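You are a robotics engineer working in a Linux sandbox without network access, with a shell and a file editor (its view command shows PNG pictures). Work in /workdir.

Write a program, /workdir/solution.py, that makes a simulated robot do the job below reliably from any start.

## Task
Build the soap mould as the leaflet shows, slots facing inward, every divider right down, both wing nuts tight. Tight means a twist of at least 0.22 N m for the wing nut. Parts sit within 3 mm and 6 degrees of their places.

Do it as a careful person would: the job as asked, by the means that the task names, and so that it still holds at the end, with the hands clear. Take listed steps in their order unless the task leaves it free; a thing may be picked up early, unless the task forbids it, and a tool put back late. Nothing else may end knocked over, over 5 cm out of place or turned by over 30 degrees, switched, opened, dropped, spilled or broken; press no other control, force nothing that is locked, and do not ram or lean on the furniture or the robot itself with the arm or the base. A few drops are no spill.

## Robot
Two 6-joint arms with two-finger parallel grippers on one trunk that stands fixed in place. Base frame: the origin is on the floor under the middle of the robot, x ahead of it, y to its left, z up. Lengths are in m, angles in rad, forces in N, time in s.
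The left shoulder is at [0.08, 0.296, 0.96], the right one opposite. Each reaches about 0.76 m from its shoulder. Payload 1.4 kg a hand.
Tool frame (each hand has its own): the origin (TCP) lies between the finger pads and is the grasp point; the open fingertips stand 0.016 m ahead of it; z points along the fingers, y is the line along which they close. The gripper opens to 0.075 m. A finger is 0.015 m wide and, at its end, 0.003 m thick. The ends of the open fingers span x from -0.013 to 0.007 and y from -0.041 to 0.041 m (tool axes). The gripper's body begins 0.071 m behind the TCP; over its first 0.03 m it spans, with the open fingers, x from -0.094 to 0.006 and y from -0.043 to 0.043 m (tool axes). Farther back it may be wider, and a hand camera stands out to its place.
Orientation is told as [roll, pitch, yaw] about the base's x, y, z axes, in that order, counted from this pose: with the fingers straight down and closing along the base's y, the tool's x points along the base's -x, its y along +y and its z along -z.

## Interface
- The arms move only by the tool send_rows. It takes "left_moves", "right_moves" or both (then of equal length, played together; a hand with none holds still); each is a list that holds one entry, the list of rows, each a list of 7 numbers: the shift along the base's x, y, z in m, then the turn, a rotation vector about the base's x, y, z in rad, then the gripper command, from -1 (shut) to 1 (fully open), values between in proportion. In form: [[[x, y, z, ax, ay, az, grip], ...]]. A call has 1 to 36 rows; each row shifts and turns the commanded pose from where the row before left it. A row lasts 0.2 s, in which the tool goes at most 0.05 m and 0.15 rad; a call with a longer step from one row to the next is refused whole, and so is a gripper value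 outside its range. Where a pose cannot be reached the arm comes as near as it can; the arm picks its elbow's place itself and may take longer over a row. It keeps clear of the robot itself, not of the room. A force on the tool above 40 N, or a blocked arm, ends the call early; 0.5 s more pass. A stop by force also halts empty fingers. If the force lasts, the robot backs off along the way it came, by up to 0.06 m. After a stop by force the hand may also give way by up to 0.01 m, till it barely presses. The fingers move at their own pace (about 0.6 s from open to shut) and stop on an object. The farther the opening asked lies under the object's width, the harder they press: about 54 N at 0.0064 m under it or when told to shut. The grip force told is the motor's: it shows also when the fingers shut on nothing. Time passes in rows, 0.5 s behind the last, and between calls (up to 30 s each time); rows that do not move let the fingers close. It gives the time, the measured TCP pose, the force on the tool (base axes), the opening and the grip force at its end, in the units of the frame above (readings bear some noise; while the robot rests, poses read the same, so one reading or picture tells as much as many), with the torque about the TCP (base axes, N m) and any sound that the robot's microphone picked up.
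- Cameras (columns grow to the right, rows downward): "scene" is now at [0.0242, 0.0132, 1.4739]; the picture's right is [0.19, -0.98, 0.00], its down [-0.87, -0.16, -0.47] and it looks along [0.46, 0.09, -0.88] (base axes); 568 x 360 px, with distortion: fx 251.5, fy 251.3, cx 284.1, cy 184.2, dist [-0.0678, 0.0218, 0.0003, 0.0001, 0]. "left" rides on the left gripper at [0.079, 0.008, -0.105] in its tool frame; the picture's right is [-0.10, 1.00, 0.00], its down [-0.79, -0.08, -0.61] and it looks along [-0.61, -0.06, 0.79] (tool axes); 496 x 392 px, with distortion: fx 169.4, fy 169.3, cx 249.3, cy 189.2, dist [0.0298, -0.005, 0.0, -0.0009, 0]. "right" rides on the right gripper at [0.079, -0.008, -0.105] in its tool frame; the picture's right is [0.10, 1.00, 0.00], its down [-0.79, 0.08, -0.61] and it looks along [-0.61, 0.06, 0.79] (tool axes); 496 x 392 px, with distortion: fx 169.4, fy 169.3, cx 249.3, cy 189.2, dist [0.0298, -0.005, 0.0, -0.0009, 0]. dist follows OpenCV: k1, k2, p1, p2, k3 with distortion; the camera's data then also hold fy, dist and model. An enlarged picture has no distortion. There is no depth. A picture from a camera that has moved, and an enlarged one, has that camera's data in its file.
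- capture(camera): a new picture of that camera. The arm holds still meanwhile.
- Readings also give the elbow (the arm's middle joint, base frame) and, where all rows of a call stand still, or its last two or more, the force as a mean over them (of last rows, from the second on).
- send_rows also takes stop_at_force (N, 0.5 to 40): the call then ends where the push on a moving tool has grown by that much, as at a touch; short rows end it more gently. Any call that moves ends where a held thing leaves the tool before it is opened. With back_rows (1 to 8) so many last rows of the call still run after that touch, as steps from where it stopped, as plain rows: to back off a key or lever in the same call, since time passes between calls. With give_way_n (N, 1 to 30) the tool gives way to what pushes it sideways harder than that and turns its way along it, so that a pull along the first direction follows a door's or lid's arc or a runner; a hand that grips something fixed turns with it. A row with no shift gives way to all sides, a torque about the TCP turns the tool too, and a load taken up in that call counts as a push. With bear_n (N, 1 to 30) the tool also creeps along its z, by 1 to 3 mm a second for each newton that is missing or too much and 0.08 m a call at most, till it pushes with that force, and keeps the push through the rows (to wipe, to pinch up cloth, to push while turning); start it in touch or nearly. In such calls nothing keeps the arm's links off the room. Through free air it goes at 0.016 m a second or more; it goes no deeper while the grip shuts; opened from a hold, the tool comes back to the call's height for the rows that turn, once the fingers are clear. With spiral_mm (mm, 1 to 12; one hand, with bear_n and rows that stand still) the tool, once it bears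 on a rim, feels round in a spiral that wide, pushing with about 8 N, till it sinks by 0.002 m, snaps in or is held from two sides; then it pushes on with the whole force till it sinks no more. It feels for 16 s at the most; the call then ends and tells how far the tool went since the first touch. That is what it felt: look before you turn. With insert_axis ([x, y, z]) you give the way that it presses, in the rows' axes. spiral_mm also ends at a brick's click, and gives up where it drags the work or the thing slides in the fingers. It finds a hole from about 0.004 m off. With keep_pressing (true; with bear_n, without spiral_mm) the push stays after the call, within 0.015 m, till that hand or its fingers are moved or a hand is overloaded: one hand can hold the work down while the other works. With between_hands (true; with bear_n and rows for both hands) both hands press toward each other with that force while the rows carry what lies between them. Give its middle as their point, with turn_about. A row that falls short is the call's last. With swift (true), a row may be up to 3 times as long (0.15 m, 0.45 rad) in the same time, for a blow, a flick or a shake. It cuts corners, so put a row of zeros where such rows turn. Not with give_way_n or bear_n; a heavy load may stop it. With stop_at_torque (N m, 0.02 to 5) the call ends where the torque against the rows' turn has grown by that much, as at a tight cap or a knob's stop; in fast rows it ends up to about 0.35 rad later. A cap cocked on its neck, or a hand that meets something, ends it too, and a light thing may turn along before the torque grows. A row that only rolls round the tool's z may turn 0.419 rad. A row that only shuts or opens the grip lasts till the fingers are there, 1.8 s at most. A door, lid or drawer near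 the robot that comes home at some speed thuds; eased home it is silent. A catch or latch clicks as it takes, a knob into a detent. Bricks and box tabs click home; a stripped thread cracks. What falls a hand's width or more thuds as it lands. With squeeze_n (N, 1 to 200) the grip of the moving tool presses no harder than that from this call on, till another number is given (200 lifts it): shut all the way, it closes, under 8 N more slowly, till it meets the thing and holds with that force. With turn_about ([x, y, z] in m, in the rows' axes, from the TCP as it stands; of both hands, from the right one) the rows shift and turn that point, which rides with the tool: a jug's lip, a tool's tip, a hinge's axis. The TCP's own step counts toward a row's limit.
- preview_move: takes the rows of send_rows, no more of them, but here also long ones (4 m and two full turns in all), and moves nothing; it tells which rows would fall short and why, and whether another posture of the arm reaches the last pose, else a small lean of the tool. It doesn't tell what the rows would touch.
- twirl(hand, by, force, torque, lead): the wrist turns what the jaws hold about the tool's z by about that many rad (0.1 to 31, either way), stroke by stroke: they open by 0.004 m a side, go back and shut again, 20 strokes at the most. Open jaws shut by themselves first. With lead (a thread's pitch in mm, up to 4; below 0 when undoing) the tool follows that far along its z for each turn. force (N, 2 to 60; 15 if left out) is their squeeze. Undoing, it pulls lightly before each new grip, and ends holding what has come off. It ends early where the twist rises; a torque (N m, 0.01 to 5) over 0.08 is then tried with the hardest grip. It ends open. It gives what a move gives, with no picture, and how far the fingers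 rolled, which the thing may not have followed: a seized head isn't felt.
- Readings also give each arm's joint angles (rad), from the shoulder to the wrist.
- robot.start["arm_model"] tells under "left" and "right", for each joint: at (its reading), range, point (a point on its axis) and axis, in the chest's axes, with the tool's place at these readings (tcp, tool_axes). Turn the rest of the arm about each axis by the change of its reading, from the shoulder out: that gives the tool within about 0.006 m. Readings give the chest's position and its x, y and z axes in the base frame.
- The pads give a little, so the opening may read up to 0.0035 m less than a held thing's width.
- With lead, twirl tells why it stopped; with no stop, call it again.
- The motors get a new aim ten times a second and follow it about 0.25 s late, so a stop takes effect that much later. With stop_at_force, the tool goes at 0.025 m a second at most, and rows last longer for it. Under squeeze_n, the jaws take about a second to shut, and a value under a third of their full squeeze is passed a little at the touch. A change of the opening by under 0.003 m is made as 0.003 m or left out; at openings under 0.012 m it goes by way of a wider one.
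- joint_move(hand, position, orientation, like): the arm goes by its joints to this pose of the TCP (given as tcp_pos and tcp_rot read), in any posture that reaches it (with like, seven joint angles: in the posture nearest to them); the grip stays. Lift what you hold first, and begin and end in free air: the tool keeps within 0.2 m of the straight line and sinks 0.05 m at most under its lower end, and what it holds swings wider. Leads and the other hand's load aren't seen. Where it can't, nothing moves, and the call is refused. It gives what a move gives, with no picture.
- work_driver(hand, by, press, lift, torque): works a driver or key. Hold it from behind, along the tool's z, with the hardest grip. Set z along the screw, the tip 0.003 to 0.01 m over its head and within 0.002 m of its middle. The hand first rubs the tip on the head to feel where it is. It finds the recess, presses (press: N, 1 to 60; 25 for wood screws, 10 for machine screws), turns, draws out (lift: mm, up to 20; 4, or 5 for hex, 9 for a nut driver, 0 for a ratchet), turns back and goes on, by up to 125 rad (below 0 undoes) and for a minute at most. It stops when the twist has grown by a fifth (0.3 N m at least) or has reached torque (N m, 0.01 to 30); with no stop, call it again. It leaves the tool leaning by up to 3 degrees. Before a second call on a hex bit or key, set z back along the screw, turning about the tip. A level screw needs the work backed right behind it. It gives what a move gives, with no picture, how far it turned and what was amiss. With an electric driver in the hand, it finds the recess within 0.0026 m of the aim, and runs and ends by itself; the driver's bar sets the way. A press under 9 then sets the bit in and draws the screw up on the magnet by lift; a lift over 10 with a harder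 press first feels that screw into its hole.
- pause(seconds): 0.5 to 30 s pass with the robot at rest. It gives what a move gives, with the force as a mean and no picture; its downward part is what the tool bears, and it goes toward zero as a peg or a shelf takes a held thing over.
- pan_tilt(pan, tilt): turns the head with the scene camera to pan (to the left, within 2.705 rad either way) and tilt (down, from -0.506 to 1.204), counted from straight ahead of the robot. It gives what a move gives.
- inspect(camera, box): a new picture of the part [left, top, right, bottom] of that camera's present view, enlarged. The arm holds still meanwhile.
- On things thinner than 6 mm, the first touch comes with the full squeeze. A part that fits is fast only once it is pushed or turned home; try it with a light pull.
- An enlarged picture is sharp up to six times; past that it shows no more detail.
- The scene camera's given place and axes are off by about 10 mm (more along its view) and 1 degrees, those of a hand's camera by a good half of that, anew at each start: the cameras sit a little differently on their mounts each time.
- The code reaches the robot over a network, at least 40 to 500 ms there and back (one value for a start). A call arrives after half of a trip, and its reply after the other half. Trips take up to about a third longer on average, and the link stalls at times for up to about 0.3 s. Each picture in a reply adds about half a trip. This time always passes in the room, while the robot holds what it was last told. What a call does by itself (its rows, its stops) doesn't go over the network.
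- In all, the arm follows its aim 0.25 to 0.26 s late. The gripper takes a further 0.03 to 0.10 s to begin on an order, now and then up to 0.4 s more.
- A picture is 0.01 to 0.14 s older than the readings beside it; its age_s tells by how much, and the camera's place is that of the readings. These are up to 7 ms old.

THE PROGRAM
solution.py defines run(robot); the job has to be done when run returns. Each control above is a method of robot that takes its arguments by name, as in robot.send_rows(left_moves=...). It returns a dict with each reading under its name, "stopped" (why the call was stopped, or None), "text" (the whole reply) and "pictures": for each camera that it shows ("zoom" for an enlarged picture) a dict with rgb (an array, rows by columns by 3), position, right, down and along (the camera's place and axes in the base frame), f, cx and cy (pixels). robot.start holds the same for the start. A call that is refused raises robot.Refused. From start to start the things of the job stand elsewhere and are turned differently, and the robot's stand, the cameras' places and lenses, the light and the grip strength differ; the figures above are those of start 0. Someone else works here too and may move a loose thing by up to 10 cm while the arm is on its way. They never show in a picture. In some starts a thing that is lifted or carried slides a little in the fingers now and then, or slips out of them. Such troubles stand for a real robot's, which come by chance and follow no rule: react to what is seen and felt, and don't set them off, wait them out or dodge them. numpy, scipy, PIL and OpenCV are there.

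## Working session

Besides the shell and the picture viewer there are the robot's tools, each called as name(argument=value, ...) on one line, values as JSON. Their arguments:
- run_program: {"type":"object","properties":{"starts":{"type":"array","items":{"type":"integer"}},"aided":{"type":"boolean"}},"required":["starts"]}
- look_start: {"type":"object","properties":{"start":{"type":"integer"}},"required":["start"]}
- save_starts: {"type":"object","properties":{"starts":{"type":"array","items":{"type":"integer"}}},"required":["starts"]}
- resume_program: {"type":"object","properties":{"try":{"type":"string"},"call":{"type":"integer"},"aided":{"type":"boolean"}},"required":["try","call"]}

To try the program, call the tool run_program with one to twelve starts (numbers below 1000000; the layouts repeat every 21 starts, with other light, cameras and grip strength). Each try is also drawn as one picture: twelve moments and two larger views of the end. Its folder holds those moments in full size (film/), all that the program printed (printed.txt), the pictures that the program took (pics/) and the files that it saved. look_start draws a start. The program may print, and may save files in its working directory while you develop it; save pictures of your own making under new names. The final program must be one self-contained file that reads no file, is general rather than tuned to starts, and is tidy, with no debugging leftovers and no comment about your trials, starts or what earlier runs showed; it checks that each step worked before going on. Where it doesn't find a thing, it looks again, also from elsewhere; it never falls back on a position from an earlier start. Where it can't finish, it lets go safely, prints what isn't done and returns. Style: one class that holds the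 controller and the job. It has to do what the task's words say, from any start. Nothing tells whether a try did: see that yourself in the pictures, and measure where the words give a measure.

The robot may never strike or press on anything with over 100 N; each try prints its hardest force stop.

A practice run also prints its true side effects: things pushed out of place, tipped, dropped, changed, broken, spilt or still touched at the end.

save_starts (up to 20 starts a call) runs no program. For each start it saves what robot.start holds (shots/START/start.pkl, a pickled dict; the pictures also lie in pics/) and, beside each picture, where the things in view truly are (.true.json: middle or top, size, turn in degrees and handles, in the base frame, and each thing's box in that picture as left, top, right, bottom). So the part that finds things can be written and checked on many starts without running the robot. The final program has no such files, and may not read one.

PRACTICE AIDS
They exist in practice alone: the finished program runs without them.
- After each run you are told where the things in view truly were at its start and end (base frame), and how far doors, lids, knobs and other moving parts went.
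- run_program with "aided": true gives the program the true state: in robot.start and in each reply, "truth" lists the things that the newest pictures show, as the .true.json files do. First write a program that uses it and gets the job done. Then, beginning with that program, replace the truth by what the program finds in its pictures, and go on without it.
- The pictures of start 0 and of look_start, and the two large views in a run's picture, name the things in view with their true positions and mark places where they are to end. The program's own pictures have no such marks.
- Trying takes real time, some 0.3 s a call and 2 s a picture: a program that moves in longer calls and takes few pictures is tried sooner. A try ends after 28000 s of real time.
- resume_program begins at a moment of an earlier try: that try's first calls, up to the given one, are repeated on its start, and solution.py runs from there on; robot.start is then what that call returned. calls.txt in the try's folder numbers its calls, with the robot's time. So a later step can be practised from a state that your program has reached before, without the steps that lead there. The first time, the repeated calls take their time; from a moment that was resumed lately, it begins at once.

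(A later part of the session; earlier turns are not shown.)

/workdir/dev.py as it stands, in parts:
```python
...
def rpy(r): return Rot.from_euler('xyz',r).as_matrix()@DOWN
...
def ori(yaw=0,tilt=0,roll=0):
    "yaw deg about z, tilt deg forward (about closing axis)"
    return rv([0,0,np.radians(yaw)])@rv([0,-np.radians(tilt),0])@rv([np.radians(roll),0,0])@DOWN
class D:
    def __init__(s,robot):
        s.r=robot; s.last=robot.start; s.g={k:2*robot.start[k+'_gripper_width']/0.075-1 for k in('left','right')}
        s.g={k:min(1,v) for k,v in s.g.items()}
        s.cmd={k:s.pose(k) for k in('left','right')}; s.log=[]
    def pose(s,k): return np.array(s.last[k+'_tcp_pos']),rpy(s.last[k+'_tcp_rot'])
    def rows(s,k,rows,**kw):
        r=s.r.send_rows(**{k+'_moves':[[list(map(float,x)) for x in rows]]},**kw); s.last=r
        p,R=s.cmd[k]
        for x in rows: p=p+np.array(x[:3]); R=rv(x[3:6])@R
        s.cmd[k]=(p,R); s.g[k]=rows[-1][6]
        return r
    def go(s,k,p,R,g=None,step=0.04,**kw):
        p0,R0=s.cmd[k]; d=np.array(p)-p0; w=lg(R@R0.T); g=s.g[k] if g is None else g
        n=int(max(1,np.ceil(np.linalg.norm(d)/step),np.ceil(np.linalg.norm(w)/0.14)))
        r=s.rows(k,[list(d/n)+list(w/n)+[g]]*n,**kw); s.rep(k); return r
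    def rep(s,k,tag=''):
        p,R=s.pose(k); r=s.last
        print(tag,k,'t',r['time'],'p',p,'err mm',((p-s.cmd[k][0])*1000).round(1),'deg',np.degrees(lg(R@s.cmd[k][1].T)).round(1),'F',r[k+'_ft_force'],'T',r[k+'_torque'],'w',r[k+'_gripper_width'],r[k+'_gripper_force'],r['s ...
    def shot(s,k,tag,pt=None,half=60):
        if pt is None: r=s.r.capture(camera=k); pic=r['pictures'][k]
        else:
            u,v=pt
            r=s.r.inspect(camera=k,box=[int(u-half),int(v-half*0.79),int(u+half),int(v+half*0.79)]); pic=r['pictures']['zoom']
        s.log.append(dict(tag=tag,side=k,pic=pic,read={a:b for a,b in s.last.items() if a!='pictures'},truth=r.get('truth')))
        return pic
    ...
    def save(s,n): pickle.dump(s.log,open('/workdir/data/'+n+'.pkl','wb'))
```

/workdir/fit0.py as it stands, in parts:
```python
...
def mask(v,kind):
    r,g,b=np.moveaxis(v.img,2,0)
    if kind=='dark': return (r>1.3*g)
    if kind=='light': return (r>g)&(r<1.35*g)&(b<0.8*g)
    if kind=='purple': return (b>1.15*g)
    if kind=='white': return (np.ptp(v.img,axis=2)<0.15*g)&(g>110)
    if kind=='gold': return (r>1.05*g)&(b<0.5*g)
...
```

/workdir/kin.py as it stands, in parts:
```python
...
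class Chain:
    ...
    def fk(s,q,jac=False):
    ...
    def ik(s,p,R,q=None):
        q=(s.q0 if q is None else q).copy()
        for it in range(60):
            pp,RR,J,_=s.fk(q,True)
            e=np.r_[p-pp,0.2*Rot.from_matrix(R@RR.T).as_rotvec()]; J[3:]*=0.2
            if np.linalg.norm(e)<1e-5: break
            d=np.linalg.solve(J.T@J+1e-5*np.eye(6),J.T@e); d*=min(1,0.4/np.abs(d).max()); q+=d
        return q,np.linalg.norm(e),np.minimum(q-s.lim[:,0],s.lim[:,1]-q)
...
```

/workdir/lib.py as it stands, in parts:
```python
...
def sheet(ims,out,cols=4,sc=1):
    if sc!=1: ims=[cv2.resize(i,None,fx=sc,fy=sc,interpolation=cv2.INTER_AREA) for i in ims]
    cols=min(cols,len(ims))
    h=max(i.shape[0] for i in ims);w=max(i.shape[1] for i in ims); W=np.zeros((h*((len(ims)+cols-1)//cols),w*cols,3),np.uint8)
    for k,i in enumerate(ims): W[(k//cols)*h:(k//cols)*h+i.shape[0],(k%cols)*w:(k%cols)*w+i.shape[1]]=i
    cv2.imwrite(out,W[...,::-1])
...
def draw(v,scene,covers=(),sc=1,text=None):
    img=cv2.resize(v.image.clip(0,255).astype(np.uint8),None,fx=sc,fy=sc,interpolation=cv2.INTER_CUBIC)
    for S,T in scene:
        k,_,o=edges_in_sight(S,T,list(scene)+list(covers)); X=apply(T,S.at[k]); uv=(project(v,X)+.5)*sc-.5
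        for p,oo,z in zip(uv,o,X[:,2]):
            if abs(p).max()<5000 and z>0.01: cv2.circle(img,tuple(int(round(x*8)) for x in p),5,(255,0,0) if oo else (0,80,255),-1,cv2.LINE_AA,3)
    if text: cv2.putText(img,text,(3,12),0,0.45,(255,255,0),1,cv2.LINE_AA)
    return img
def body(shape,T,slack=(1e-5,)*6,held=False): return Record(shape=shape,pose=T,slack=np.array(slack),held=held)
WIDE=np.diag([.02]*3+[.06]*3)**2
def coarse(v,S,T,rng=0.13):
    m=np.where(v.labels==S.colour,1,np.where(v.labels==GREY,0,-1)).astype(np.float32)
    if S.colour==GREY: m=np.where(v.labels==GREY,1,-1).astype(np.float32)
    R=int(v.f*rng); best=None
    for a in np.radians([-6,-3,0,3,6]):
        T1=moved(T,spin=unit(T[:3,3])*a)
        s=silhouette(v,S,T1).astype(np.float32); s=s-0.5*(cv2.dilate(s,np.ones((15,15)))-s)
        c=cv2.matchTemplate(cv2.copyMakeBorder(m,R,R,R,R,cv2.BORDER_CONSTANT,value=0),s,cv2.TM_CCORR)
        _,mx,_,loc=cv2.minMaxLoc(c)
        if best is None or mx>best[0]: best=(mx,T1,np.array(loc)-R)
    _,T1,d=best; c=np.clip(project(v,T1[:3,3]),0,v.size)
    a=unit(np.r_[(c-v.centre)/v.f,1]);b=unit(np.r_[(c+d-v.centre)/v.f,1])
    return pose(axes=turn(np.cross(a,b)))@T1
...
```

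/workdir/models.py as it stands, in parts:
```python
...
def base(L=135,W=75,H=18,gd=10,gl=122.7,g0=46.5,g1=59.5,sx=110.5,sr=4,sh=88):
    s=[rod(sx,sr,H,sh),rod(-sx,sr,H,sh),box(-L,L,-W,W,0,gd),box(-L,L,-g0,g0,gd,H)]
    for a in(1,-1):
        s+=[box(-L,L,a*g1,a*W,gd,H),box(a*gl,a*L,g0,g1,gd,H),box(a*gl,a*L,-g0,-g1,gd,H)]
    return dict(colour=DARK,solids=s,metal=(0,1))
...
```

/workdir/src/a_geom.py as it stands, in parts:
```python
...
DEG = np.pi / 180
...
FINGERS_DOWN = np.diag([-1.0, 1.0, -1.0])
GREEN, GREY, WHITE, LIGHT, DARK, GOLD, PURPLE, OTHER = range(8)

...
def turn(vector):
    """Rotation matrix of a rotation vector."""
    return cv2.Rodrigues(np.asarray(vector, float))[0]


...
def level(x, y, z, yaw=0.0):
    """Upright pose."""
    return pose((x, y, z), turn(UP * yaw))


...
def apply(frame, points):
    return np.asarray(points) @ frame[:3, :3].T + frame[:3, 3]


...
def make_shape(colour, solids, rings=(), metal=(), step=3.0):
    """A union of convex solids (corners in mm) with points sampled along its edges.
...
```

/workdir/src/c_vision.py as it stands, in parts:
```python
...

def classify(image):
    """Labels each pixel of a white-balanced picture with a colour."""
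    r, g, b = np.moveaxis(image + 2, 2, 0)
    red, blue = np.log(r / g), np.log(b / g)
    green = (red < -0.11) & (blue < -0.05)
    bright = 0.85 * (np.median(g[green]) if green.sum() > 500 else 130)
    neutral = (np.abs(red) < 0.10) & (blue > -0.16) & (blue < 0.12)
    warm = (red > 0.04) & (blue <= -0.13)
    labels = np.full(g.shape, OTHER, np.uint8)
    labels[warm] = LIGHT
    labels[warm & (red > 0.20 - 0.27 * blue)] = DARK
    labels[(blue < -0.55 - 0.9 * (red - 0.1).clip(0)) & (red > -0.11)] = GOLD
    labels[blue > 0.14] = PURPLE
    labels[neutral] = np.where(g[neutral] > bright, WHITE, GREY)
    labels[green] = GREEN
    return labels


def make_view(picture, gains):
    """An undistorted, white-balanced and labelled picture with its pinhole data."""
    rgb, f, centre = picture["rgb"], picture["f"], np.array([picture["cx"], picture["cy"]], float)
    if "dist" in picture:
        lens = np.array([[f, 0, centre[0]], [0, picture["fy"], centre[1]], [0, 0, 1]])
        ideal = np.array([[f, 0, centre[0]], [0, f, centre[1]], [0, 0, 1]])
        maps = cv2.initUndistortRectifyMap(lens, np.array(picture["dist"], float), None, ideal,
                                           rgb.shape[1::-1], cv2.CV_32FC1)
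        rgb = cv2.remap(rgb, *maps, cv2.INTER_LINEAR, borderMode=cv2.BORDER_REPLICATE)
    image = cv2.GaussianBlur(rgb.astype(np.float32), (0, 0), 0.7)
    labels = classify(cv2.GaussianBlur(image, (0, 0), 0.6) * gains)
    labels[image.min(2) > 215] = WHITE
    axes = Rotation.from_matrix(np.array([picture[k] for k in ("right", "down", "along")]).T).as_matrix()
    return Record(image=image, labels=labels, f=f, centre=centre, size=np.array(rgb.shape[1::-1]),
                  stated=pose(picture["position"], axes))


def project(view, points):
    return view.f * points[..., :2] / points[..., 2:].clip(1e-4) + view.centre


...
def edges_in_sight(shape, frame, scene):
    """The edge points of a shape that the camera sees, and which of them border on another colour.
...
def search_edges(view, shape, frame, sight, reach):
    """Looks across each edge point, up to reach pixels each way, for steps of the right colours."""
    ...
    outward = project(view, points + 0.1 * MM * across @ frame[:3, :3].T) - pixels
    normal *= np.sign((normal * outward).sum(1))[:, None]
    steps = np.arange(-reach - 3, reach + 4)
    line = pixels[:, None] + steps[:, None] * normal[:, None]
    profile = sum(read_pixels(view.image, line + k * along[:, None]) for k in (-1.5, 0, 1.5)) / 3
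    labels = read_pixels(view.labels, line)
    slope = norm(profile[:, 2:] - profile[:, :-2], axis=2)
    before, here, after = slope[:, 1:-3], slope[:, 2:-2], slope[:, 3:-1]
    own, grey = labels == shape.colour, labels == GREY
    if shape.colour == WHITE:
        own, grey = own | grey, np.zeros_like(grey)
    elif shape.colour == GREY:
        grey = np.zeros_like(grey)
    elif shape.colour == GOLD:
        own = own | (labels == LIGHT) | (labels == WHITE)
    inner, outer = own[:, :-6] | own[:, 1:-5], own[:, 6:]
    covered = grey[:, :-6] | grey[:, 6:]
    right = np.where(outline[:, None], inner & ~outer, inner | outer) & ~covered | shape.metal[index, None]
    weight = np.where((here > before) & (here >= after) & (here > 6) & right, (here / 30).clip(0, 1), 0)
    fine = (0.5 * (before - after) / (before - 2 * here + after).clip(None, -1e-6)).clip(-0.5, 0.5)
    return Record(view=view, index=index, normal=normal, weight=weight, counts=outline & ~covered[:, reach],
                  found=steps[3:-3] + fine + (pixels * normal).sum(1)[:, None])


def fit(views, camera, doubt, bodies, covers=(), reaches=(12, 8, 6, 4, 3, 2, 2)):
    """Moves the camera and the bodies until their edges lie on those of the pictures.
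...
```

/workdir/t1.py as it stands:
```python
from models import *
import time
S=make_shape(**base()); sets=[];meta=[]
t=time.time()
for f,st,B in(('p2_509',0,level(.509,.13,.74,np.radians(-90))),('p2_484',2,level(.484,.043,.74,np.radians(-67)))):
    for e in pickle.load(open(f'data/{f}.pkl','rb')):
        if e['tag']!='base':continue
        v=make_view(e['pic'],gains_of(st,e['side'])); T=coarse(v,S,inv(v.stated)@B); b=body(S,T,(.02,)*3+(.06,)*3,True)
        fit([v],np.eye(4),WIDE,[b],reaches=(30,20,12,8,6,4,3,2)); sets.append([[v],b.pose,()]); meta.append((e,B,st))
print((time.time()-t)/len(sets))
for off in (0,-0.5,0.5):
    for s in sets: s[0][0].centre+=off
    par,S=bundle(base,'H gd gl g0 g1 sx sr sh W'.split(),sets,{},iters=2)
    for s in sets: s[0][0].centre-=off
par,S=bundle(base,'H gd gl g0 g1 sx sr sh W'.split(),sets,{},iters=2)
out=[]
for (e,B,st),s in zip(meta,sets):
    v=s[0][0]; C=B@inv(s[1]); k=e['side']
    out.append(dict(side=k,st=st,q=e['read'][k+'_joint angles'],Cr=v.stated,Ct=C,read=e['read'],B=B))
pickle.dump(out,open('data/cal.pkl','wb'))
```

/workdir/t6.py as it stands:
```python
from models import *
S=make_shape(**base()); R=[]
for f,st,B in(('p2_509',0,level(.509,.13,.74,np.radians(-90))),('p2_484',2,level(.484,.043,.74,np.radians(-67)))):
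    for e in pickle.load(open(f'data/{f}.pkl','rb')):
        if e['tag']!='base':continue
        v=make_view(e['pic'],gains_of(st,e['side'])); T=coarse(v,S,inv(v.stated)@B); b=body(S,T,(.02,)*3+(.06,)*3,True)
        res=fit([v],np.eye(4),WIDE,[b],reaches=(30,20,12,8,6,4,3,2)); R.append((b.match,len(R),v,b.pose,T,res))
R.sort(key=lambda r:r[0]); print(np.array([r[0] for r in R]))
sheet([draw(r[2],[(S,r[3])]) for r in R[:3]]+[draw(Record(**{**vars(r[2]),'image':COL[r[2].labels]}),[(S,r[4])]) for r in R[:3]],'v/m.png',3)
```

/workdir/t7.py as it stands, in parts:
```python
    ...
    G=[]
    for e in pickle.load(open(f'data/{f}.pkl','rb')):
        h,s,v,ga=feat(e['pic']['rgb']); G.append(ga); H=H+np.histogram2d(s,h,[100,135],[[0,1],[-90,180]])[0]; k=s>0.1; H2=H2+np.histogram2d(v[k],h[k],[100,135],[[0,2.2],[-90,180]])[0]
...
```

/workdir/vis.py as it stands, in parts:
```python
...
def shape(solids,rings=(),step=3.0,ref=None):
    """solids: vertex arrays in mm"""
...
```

View /workdir/v/m.png

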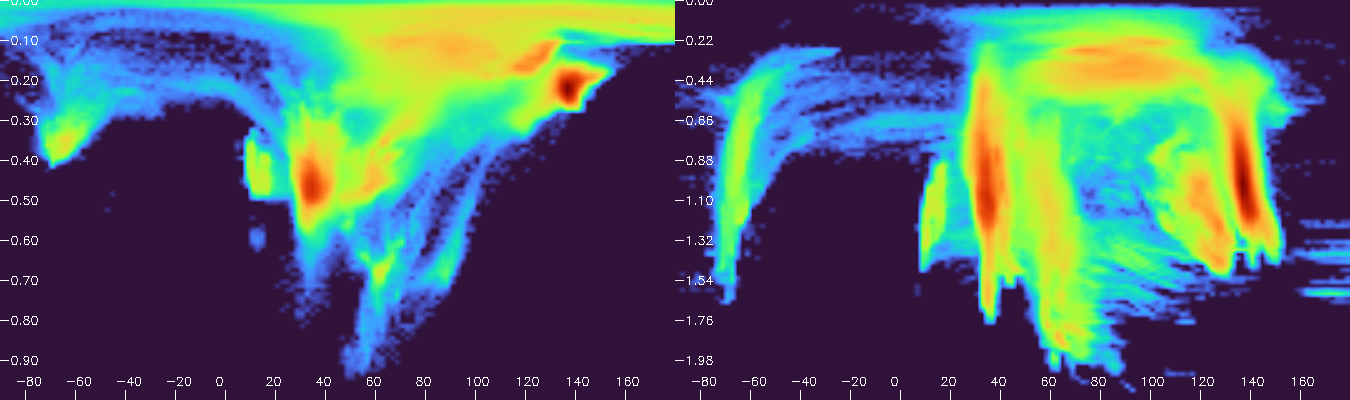

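```bash
cd /workdir; python3 - <<'EOF'
import re
s=open('src/a_geom.py').read()
s=s.replace("GREEN, GREY, WHITE, LIGHT, DARK, GOLD, PURPLE, OTHER = range(8)","GREEN, GREY, WHITE, LIGHT, DARK, GOLD, PURPLE = (1 << bit for bit in range(7))")
open('src/a_geom.py','w').write(s)
s=open('src/c_vision.py').read()
a=s.index('def classify'); b=s.index('def make_view')
s=s[:a]+'''def classify(image):
    """Flags for each pixel the colours it may have. The green table top sets the white balance."""
    image = cv2.GaussianBlur(image, (0, 0), 0.6) + 2
    r, g, b = np.moveaxis(image, 2, 0)
    table = (r < 0.89 * g) & (b < 0.88 * g) & (g > 40)
    if table.mean() > 0.03:
        r, b = r * 0.78 / np.median(r[table] / g[table]), b * 0.795 / np.median(b[table] / g[table])
    top = np.maximum(np.maximum(r, g), b)
    rich = 1 - np.minimum(np.minimum(r, g), b) / top
    bright = top / (np.median(g[table]) if table.mean() > 0.03 else np.median(top))
    hue = np.arctan2(g - b, r - g) / DEG
    green = (hue > 112) & (rich > 0.14)
    flags = {GREEN: green,
             GREY: (rich < 0.25) & (bright < 0.7) & ~(green & (hue > 122)),
             WHITE: (rich < 0.17) & (bright > 0.7) & ~green | (image.min(2) > 215),
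             LIGHT: (hue > 47) & (hue < 90) & (rich > 0.2) & (rich < 0.64) & (bright > 0.5),
             DARK: (hue > 10) & (hue < 49) & (rich > 0.17),
             GOLD: (hue > 47) & (hue < 105) & (rich > 0.57),
             PURPLE: (hue > -100) & (hue < -5) & (rich > 0.12)}
    return sum(mask.astype(np.uint8) * np.uint8(colour) for colour, mask in flags.items())


'''+s[b:]
s=s.replace("def make_view(picture, gains):","def make_view(picture):").replace('An undistorted, white-balanced and labelled','An undistorted and labelled')
s=s.replace('''    labels = classify(cv2.GaussianBlur(image, (0, 0), 0.6) * gains)
    labels[image.min(2) > 215] = WHITE
''','').replace("labels=labels, f=f","labels=classify(image), f=f")
a=s.index('    own, grey = labels =='); b=s.index('    inner, outer = own')
s=s[:a]+'''    own = labels & (GOLD | LIGHT | WHITE if shape.colour == GOLD else shape.colour) > 0
    grey = (labels & GREY > 0) & ~own
'''+s[b:]
open('src/c_vision.py','w').write(s)
s=open('lib.py').read()
s=s.replace("m=np.where(v.labels==S.colour,1,np.where(v.labels==GREY,0,-1))","m=np.where(v.labels&S.colour>0,1,np.where(v.labels&GREY>0,0,-1))").replace("    if S.colour==GREY: m=np.where(v.labels==GREY,1,-1).astype(np.float32)\n","")
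s=re.sub(r"COL=.*\n","COL=np.array([np.mean([c for b,c in enumerate([[0,130,0],[40,40,40],[255,255,255],[240,210,130],[150,60,20],[255,140,0],[150,0,255]]) if k>>b&1] or [[0,160,255]],0) for k in range(128)]).astype(np.uint8)\n",s)
open('lib.py','w').write(s)
EOF
sed -i "s/,gains_of(st,e\['side'\]))/)/" t1.py t6.py; export OMP_NUM_THREADS=1 OPENBLAS_NUM_THREADS=1; python3 t6.py; python3 t1.py; python3 t5.py
```

```text
[0.7  0.79 0.82 0.84 0.86 0.87 0.89 0.89 0.91 0.92 0.94 0.94 0.95 0.96 0.96 0.96 0.96 0.96 0.96 0.96 0.97 0.97 0.97 0.97 0.97 0.97 0.97 0.97 0.97 0.97 0.98 0.98 0.98 0.98 0.98 0.98 0.99 0.99 0.99
 0.99 0.99 0.99 0.99 0.99 0.99 0.99 0.99 0.99 0.99 0.99 1.   1.   1.   1.   1.   1.   1.   1.   1.   1.   1.   1.   1.   1.   1.   1.   1.   1.   1.   1.   1.   1.  ]
0.08460038569238451
{'H': 17.72, 'gd': 10.58, 'gl': 122.75, 'g0': 46.54, 'g1': 59.58, 'sx': 110.13, 'sr': 3.83, 'sh': 87.82, 'W': 75.06} [0.05 0.05 0.03 0.01 0.01 0.02 0.01 0.09 0.02]
rms 0.28 match [0.69 0.79 0.82 0.84 0.85 0.86 0.88 0.89 0.91 0.91 0.92 0.94]
{'H': 17.78, 'gd': 10.63, 'gl': 122.74, 'g0': 46.53, 'g1': 59.57, 'sx': 110.12, 'sr': 3.83, 'sh': 87.88, 'W': 75.04} [0.05 0.05 0.03 0.01 0.01 0.02 0.01 0.09 0.02]
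rms 0.28 match [0.69 0.79 0.82 0.84 0.86 0.87 0.89 0.9  0.91 0.92 0.92 0.93]
{'H': 17.66, 'gd': 10.52, 'gl': 122.75, 'g0': 46.55, 'g1': 59.6, 'sx': 110.16, 'sr': 3.83, 'sh': 87.74, 'W': 75.08} [0.05 0.05 0.03 0.01 0.01 0.02 0.01 0.08 0.02]
rms 0.29 match [0.69 0.79 0.84 0.84 0.85 0.86 0.88 0.9  0.9  0.92 0.92 0.93]
{'H': 17.72, 'gd': 10.57, 'gl': 122.75, 'g0': 46.54, 'g1': 59.58, 'sx': 110.13, 'sr': 3.83, 'sh': 87.82, 'W': 75.06} [0.05 0.05 0.03 0.01 0.01 0.02 0.01 0.08 0.02]
rms 0.28 match [0.69 0.79 0.82 0.84 0.85 0.86 0.88 0.9  0.91 0.92 0.92 0.94]
0 left 0 off [ 0.9053 -0.2723  1.219  -1.4934  1.9606 -0.4825] cam [2.2998 3.8605 3.1753] [0.0987 0.6286 0.42  ] sag [0. 0. 0. 0. 0. 0.] rms [1.3284 1.4616 1.3978 0.1969 0.192  0.2285]
0 left 1 off [ 0.8937 -0.1578  0.8115 -1.5227  1.9348 -0.488 ] cam [2.3349 4.3363 2.6018] [0.1897 0.5922 0.4055] sag [ 0.     -0.009   0.0945 -0.3238 -0.5528 -0.0055] rms [1.343  1.4671 1.3454 0.1765 0.1785 0.2349]
   joint resid std [0.1858 0.5069 0.8252 0.6323 0.1769 0.2776]
      [ 0.1726  0.1484 -0.155   0.0172  0.1557 -0.271 ] [ 0.      8.6956  5.5057  0.9569 -0.0206  0.0001]
      [-0.0887 -0.7264  1.423  -0.772  -0.0861 -0.1282] [ 0.     12.0347  5.1127  0.1916 -0.198   0.0001]
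      [-0.0027  0.3974 -0.7622  0.7142  0.1422  0.3834] [ 0.      8.2243  5.1672  0.2482 -0.1973  0.0001]
      [ 0.0701  0.379  -0.5612  0.4372  0.1504  0.3685] [ 0.      9.8952  5.1052  0.1638 -0.293   0.    ]
      [ 0.2731  0.3228 -0.441   0.3509  0.1309  0.2654] [ 0.      9.8446  5.0823  0.1434 -0.2963  0.    ]
      [-0.0103  0.2775 -0.3484  0.3445  0.1796  0.3289] [ 0.      9.8943  5.1043  0.1623 -0.295   0.    ]
      [-0.004  -0.3361  0.3635 -0.1218 -0.1272  0.0372] [ 0.     10.2472  5.3063  0.3674 -0.1776 -0.    ]
      [-0.2997 -1.6671  2.9558 -2.2795 -0.1118 -0.6178] [ 0.     10.6659  5.3716  0.5232 -0.2379  0.0001]
      [-0.0473 -0.1227  0.3915 -0.3279  0.0023  0.2159] [ 0.      9.907   5.2632  0.3219 -0.0071 -0.    ]
      [ 0.2803 -0.2758  0.4564 -0.3718  0.2311  0.3222] [ 0.      8.7907  5.3535  0.5211  0.1454 -0.0001]
      [ 0.3152 -0.1402  0.1937 -0.1433  0.1764  0.2679] [ 0.      8.6294  5.3464  0.5268  0.1452 -0.0001]
      [ 0.0041 -0.2333  0.2394 -0.1582  0.1168  0.255 ] [ 0.      8.6488  5.3658  0.5324  0.1467 -0.0001]
      [ 0.2539 -0.8289  0.2173  0.4527 -0.4484  0.0368] [ 0.      9.711   5.0112  0.246  -0.0459  0.    ]
      [-0.3164 -0.0726  0.0584 -0.1026 -0.0342  0.0109] [ 0.     10.7862  5.2793  0.3811  0.1911  0.0001]
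      [-0.0459  0.1485 -0.1548  0.0634  0.0703  0.0081] [ 0.     10.7311  5.2115  0.294  -0.2861 -0.    ]
      [-0.1801  0.1985 -0.2536  0.1502 -0.2075 -0.2608] [ 0.      7.7995  5.4103  0.7044 -0.1143 -0.0001]
      [ 0.0833  0.1842 -0.1825  0.0516 -0.2031 -0.297 ] [ 0.      7.6429  5.4073  0.7045 -0.1132 -0.0001]
      [-0.1793  0.1371 -0.2502  0.1887 -0.1451 -0.194 ] [ 0.      7.7263  5.4178  0.706  -0.1121 -0.0001]
0 right 0 off [ 0.9996  1.0993 -1.9801  1.8073  3.2987 -3.076 ] cam [-7.2238 -3.4273 13.6545] [0.1851 0.089  0.0803] sag [0. 0. 0. 0. 0. 0.] rms [1.4687 1.767  2.7667 0.3371 0.168  0.3019]
0 right 1 off [ 0.9966  0.5999 -2.4015  1.5712  3.3514 -3.0686] cam [-7.0892 -4.0539 14.7996] [-0.0557  0.1158  0.1058] sag [ 0.      0.0404  0.0452  0.78    1.1271 -0.082 ] rms [1.4316 1.7481 2.7969 0.327  0.1754 0.2542]
   joint resid std [0.2106 0.7353 1.6445 1.2063 0.3543 0.2044]
2 left 0 off [ 1.0547 -0.9449  2.2118 -2.5295  2.0396  1.2361] cam [-1.1296  0.7921 14.2778] [-0.2616  0.3961  0.2714] sag [0. 0. 0. 0. 0. 0.] rms [1.1815 1.646  1.6001 0.2031 0.2239 0.1821]
2 left 1 off [ 1.0826 -2.4961 -0.744  -2.1639  2.0349  1.3237] cam [-1.2817  0.1999 14.9561] [-0.2577  0.3264  0.2386] sag [-0.      0.1418  0.5639 -0.6293 -0.2408  0.0108] rms [1.2776 1.6413 0.931  0.2304 0.194  0.1824]
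   joint resid std [0.2038 0.4956 0.7203 0.4416 0.1732 0.164 ]
2 right 0 off [ 0.0918  0.6498  0.3224 -0.3921  0.5911  0.2801] cam [-6.2228  0.9462  0.8074] [-0.1054  0.3578  0.3044] sag [0. 0. 0. 0. 0. 0.] rms [0.7864 2.3856 1.8316 0.2805 0.2429 0.1825]
2 right 1 off [ 0.0849  0.4964  2.3559 -1.1098  0.5259  0.2445] cam [-6.3703  0.6825  1.1052] [-0.1412  0.2788  0.2503] sag [ 0.      0.0094 -0.3758  1.4659  0.2253  0.0138] rms [0.6757 2.5213 1.8275 0.244  0.1954 0.181 ]
   joint resid std [0.2572 2.9924 6.3206 3.6392 0.2    0.2988]
```

```bash
cd /workdir
cat > t8.py <<'EOF'
from models import *
from dev import rpy
from scipy.optimize import least_squares
np.set_printoptions(precision=2,suppress=True,linewidth=200)
P0=dict(xt=-1.5,t0=2.3,t1=6.4,t2=10,t3=17,s1=-18.5,s2=-32,s3=-46,d=0.3)
def fingers(w,xt,t0,t1,t2,t3,s1,s2,s3,d):
    lv=[(16,xt,t0,0),(-1,s1,t1,d),(-15,s2,t2,d),(-28,s3,t3,d),(-60,-90,24,d)]
    so=[]
    for a in(1,-1):
        for u,v in zip(lv,lv[1:]):
            so.append(np.array([[x,a*(w/2+y),z] for z,xs,t,dd in(u,v) for x,y in((7,dd),(7,t),(xs,dd),(xs,dd+2))]))
    return dict(colour=GREY,solids=so)
sets=[]
for f in('p2_509','p2_484'):
  L=[e for e in pickle.load(open(f'data/{f}.pkl','rb')) if e['tag']=='fing']
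  for k in('left','right'):
    E=[e for e in L if e['side']==k]; rd=E[0]['read']; Tt=pose(rd[k+'_tcp_pos'],rpy(rd[k+'_tcp_rot']))
    vs=[make_view(e['pic']) for e in E]; ws=[e['read'][k+'_gripper_width']*1e3 for e in E]
    S=make_shape(**fingers(ws[0],**P0),step=1.5); T0=inv(vs[0].stated)@Tt
    b=body(S,T0,(.01,)*3+(.007,)*3,True); fit(vs[:1],np.eye(4),WIDE,[b],reaches=(50,35,20,12,8,6,5)); print(b.match,b.support,gap(inv(T0),inv(b.pose))*[1e3,1e3,1e3,57,57,57])
    sets.append([vs,ws,b.pose,T0])
names=list(P0); par=dict(P0)
for it,reach in enumerate((8,6,5,5,5)):
    obs=[]
    for si,(vs,ws,T,T0) in enumerate(sets):
        for v,w in zip(vs[:2],ws):
            S=make_shape(**fingers(w,**par),step=1.5); s=search_edges(v,S,T,edges_in_sight(S,T,[(S,T)]),reach)
            m=s.found-(project(v,apply(T,S.at[s.index]))*s.normal).sum(1)[:,None]; W=s.weight*np.exp(-.5*(m/reach)**2); j=W.argmax(1); i=np.arange(len(j)); ok=(W[i,j]>0.1)&(S.at[s.index][:,2]>-0.028)
            obs.append((si,v,w,S.source[s.index[ok]],s.normal[ok],s.found[i,j][ok]))
    def res(x):
        p=dict(zip(names,x[:len(names)])); o=[]; d=x[len(names):].reshape(-1,6)
        for si,v,w,src,n,fd in obs:
            so=np.array(fingers(w,**p)['solids']); s_,a,b=src[:,:3].astype(int).T; t=src[:,3:]
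            X=(so[s_,a]*(1-t)+so[s_,b]*t)/1e3; T=sets[si][2]@pose(d[si,:3]/1e3,turn(d[si,3:]/100))
            o.append((project(v,apply(T,X))*n).sum(1)-fd)
        for si,s in enumerate(sets): o.append(gap(np.eye(4),inv(s[3])@s[2]@pose(d[si,:3]/1e3,turn(d[si,3:]/100)))/np.r_[[.005]*3,[.002]*3])
        return np.concatenate(o)
    r=least_squares(res,np.r_[[par[n] for n in names],np.zeros(6*len(sets))],loss='soft_l1'); par=dict(zip(names,r.x[:len(names)].round(2)))
    for s,d in zip(sets,r.x[len(names):].reshape(-1,6)): s[2]=s[2]@pose(d[:3]/1e3,turn(d[3:]/100))
    print({k:float(v) for k,v in par.items()},np.median(abs(r.fun)))
for s in sets: print(gap(np.eye(4),s[3]@inv(s[2]))*[1e3,1e3,1e3,57,57,57])
sheet([draw(s[0][j],[(make_shape(**fingers(s[1][j],**par),step=1.5),s[2])]) for s,j in zip(sets,(0,1,2,0))],'v/m.png')
EOF
export OMP_NUM_THREADS=1 OPENBLAS_NUM_THREADS=1; python3 t8.py
```

```text
0.7344632768361582 130.0 [-3.57  2.93  1.33 -0.02 -0.15  0.06]
0.7529411764705882 128.0 [-6.19 -7.39  8.95 -0.44 -0.17  0.28]
0.7721518987341772 122.0 [-8.86 -1.56 11.58  0.03 -0.11 -0.01]
0.7540983606557377 138.0 [-0.64 -5.33  2.73 -0.36 -0.17  0.2 ]
{'xt': -4.17, 't0': 2.82, 't1': 5.52, 't2': 8.89, 't3': 14.22, 's1': -23.64, 's2': -31.23, 's3': -38.45, 'd': 0.91} 0.34575282403736196
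{'xt': -4.66, 't0': 2.82, 't1': 5.61, 't2': 8.86, 't3': 14.63, 's1': -22.64, 's2': -31.08, 's3': -39.46, 'd': 0.82} 0.3134891731712912
{'xt': -4.66, 't0': 2.82, 't1': 5.6, 't2': 8.84, 't3': 14.6, 's1': -22.63, 's2': -31.06, 's3': -39.54, 'd': 0.81} 0.28374144441605154
{'xt': -4.67, 't0': 2.81, 't1': 5.6, 't2': 8.83, 't3': 14.59, 's1': -22.62, 's2': -31.06, 's3': -39.54, 'd': 0.81} 0.2798458773311836
{'xt': -4.66, 't0': 2.81, 't1': 5.6, 't2': 8.83, 't3': 14.6, 's1': -22.65, 's2': -31.09, 's3': -39.57, 'd': 0.82} 0.28047597951865555
[1.89 3.09 3.32 0.12 0.59 0.23]
[-6.92  0.01 10.93  0.08 -0.26  0.47]
[-1.2   0.79 15.07  0.01  0.23 -0.14]
[-5.26 -0.13  2.65  0.11  0.08  0.31]
```

View /workdir/v/m.png

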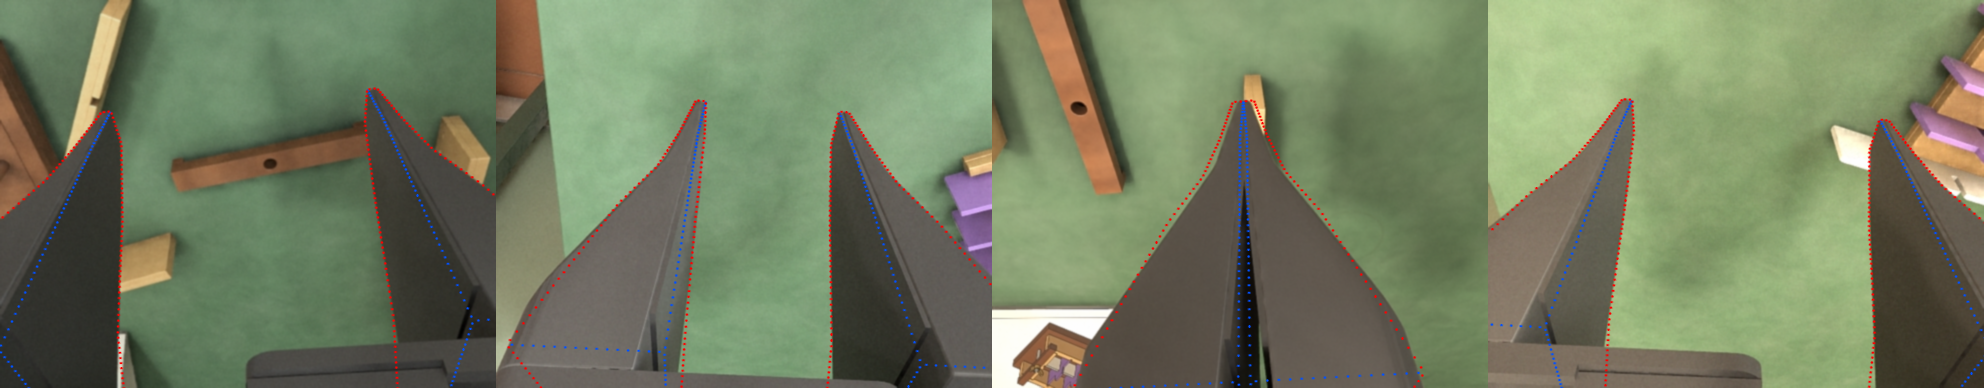

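```bash
cd /workdir
cat > solution.py <<'EOF'
import sys,os; sys.path.insert(0,'/workdir')
from dev import *
def run(robot):
    d=D(robot); rep=d.rep; d.rep=lambda *a:None
    k='left'; ch=Chain(robot.start,k)
    d.go(k,[0.47,0.17,0.88],ori(-30,10))
    def step(v):
        d.rows(k,[list(np.array(v)/1e3)+[0,0,0,1]]); d.shot(k,'s',(248,125),130); d.log[-1]['cmd']=d.cmd[k]
    t=np.array([0.3,0.95,0]); r=np.array([0.95,-0.3,0]); z=np.array([0,0,1])
    for ax in (t,r,z):
        for sg,n in ((1,7),(-1,8)):
            for i in range(n): step(ax*sg*0.8)
    for v in (10*t,-10*t,10*r,-10*r,10*z,-10*z,-5*z,-5*z): step(v)
    d.save('p3'); d.rep=rep
    off=np.radians([0.9,-0.27,1.2,-1.5,1.96,-0.48])
    def true_go(p,R,g=None,**kw):
        q,e,m=ch.ik(np.array(p),R); p,R=ch.fk(q-off); return d.go(k,p,R,g,**kw)
    R=ori(-7,25)
    true_go([0.509,0.24,0.87],R,0)
    true_go([0.509,0.24,0.818],R,0,step=0.02)
    d.shot(k,'stud',(248,170),60)
    d.rows(k,[[0,0,0,0,0,0,-1]]); d.rep(k,'shut'); d.shot(k,'stud',(248,170),100)
    for i in range(4):
        d.rows(k,[[-0.005,0,0,0,0,0,-1]]*3); d.rep(k,'drag'); r=robot.capture(camera='scene'); print([ (t['centre'],t['yaw']) for t in r['truth'] if t['name']=='mould base'])
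    for i in range(4):
        d.rows(k,[[0,-0.005,0,0,0,0,-1]]*4); d.rep(k,'drag'); r=robot.capture(camera='scene'); print([ (t['centre'],t['yaw']) for t in r['truth'] if t['name']=='mould base'])
    for i in range(2):
        d.rows(k,[[0,0,0,0,0,0.05,-1]]*3); d.rep(k,'turn'); r=robot.capture(camera='scene'); print([ (t['centre'],t['yaw']) for t in r['truth'] if t['name']=='mould base'])
    d.rows(k,[[0,0,0,0,0,0,0]]); d.rows(k,[[0,0,0.03,0,0,0,0]]*3)
EOF
cat > t9.py <<'EOF'
from models import *
from dev import rpy
from kin import Chain
np.set_printoptions(precision=2,suppress=True,linewidth=200)
S=make_shape(**base(gd=10.5,sx=110,sr=3.85)); B=level(.509,.13,.74,np.radians(-90)); ch=Chain(pickle.load(open('shots/0/start.pkl','rb')),'left')
T=None;q0=None; off=np.radians([0.9,-0.27,1.2,-1.5,1.96,-0.48])
for e in pickle.load(open('data/p3.pkl','rb')):
    v=make_view(e['pic']); rd=e['read']; H=pose(rd['left_tcp_pos'],rpy(rd['left_tcp_rot']))
    T=coarse(v,S,inv(v.stated)@B) if T is None else T
    b=body(S,T,(.02,)*3+(.06,)*3,True); fit([v],np.eye(4),WIDE,[b],reaches=(20,12,8,6,4,3,2,2)); T=b.pose
    X=inv(H)@v.stated@pose([.0023,.0039,.0032],turn(np.radians([.1,.63,.42]))) if q0 is None else X
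    Ht=B@inv(T)@inv(X)
    qc=ch.ik(*e['cmd'])[0]; qr=ch.ik(H[:3,3],H[:3,:3])[0]; qt=ch.ik(Ht[:3,3],Ht[:3,:3])[0]
    if q0 is None: q0=qc; p0=e['cmd'][0]; d0=qt-qr; e0=Ht[:3,3]-H[:3,3]
    print('cmd',(e['cmd'][0]-p0)*1e3,'read-cmd',(H[:3,3]-e['cmd'][0])*1e3,np.degrees(qr-qc),'true-read',(Ht[:3,3]-H[:3,3]-e0)*1e3,np.degrees(qt-qr-d0)[[0,4,5]])
EOF
```

```text
(no output)
```

run_program(starts=[0], aided=true)

```text
start 0: the program ran to its end; ended at 89 s after 134 calls; force stops 0; side effects: none; picture: runs/006_start0/film.png
truly, at the start (base frame, m): mould base middle [0.509, 0.13, 0.784], turned -90.0 degrees; long mould side middle [0.327, 0.382, 0.764], turned 92.0 degrees; short mould end middle [0.462, 0.316, 0.76], turned -31.0 degrees; clamp bar middle [0.351, 0.126, 0.748], turned 139.0 degrees; long mould side middle [0.65, 0.533, 0.764], turned 178.0 degrees; short mould end middle [0.625, 0.277, 0.76], turned -76.0 degrees; clamp bar middle [0.539, 0.411, 0.748], turned 6.0 degrees; long divider middle [0.584, -0.161, 0.764], turned -58.0 degrees; cross divider middle [0.498, -0.215, 0.773], turned -58.0 degrees; cross divider middle [0.526, -0.197, 0.773], turned -58.0 degrees; cross divider middle [0.555, -0.179, 0.773], turned -58.0 degrees; wing nut middle [0.384, 0.007, 0.747], turned 160.0 degrees; wing nut middle [0.429, -0.157, 0.747], turned -32.0 degrees; divider block middle [0.541, -0.188, 0.747], turned -58.0 degrees
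truly, at the end (base frame, m): mould base middle [0.475, 0.069, 0.784], turned -74.0 degrees; long mould side middle [0.327, 0.382, 0.764], turned 92.0 degrees; short mould end middle [0.462, 0.316, 0.76], turned -31.0 degrees; clamp bar middle [0.325, 0.107, 0.748], turned 144.0 degrees; long mould side middle [0.65, 0.533, 0.764], turned 178.0 degrees; short mould end middle [0.625, 0.277, 0.76], turned -76.0 degrees; clamp bar middle [0.539, 0.411, 0.748], turned 6.0 degrees; long divider middle [0.584, -0.161, 0.764], turned -58.0 degrees; cross divider middle [0.498, -0.215, 0.773], turned -58.0 degrees; cross divider middle [0.526, -0.197, 0.773], turned -58.0 degrees; cross divider middle [0.555, -0.179, 0.773], turned -58.0 degrees; wing nut middle [0.384, 0.007, 0.747], turned 160.0 degrees; wing nut middle [0.429, -0.157, 0.747], turned -32.0 degrees; leaflet middle [0.794, 0.028, 0.873], turned -100.0 degrees; divider block middle [0.541, -0.188, 0.747], turned -58.0 degrees
 left t 66.5 p [0.5085 0.2402 0.8713] err mm [-0.7 -0.8 -1.4] deg [ 0.1  0.6 -0.5] F [0.8, 0.2, 0.0] T [0.05, 0.05, 0.0] w 0.038 0.0 None []
 left t 67.8 p [0.5099 0.2399 0.8236] err mm [ 0.1 -1.1  3.2] deg [-0.1 -0.2 -0.4] F [3.7, -0.9, 1.3] T [0.02, 0.04, 0.0] w 0.038 0.0 None []
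shut left t 69.2 p [0.5096 0.2401 0.8225] err mm [-0.2 -0.9  2.1] deg [ 0.  -0.3 -0.1] F [1.3, -1.3, 0.6] T [0.1, -0.01, -0.01] w 0.0072 54.1 None []
drag left t 70.8 p [0.5062 0.2395 0.8224] err mm [11.4 -1.5  2. ] deg [-0.3 -2.5 -0.2] F [4.7, -0.9, -0.6] T [-0.03, 0.09, -0.09] w 0.0072 53.8 None []
[([0.507, 0.13, 0.784], -89.0)]
drag left t 72.4 p [0.4934 0.2406 0.8222] err mm [13.6 -0.4  1.8] deg [-0.1 -2.8  0.1] F [3.8, -0.2, 0.0] T [0.0, 0.05, -0.02] w 0.0074 54.2 None []
[([0.501, 0.132, 0.784], -87.0)]
drag left t 74.0 p [0.4769 0.2421 0.8223] err mm [12.1  1.1  1.9] deg [-0.1 -2.4  0.4] F [7.2, -0.1, 0.1] T [-0.05, 0.0, 0.01] w 0.0074 54.3 None []
[([0.492, 0.134, 0.784], -83.0)]
drag left t 75.6 p [0.4603 0.243  0.8219] err mm [10.5  2.   1.5] deg [-0.  -2.1  0.8] F [4.3, 0.6, -0.2] T [-0.05, -0.05, -0.03] w 0.0074 54.4 None []
[([0.482, 0.136, 0.784], -79.0)]
drag left t 77.3 p [0.4555 0.2351 0.8213] err mm [ 5.7 14.1  0.9] deg [ 1.1 -1.2  2.5] F [-2.8, 5.9, 0.0] T [-0.6, -0.05, 0.01] w 0.0074 53.7 None []
[([0.48, 0.131, 0.784], -78.0)]
drag left t 79.1 p [0.4495 0.2128 0.8216] err mm [-0.3 11.8  1.2] deg [ 1.  -0.2  2.1] F [-2.3, 4.7, -0.5] T [-0.39, -0.11, 0.0] w 0.0074 54.1 None []
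[([0.476, 0.109, 0.784], -76.0)]
drag left t 80.9 p [0.4486 0.1937 0.8212] err mm [-1.2 12.7  0.8] deg [1.2 0.2 2.2] F [-1.5, 4.9, 0.2] T [-0.43, 0.03, -0.01] w 0.0074 53.7 None []
[([0.476, 0.09, 0.784], -76.0)]
drag left t 82.7 p [0.4472 0.1757 0.8208] err mm [-2.6 14.7  0.4] deg [1.5 0.5 2.3] F [-1.3, 5.2, 1.8] T [-0.51, 0.16, -0.01] w 0.0076 54.1 None []
[([0.476, 0.073, 0.784], -75.0)]
turn left t 84.3 p [0.4464 0.173  0.8208] err mm [-3.4 12.   0.4] deg [1.2 1.  0.5] F [-2.0, 5.3, 0.5] T [-0.36, 0.03, -0.13] w 0.0074 54.1 None []
[([0.475, 0.07, 0.784], -75.0)]
turn left t 85.9 p [0.4452 0.1724 0.8205] err mm [-4.6 11.4  0.1] deg [1.4 1.2 0.2] F [-3.4, 5.7, 0.1] T [-0.4, -0.05, -0.17] w 0.0074 53.9 None []
[([0.475, 0.069, 0.784], -74.0)]
```

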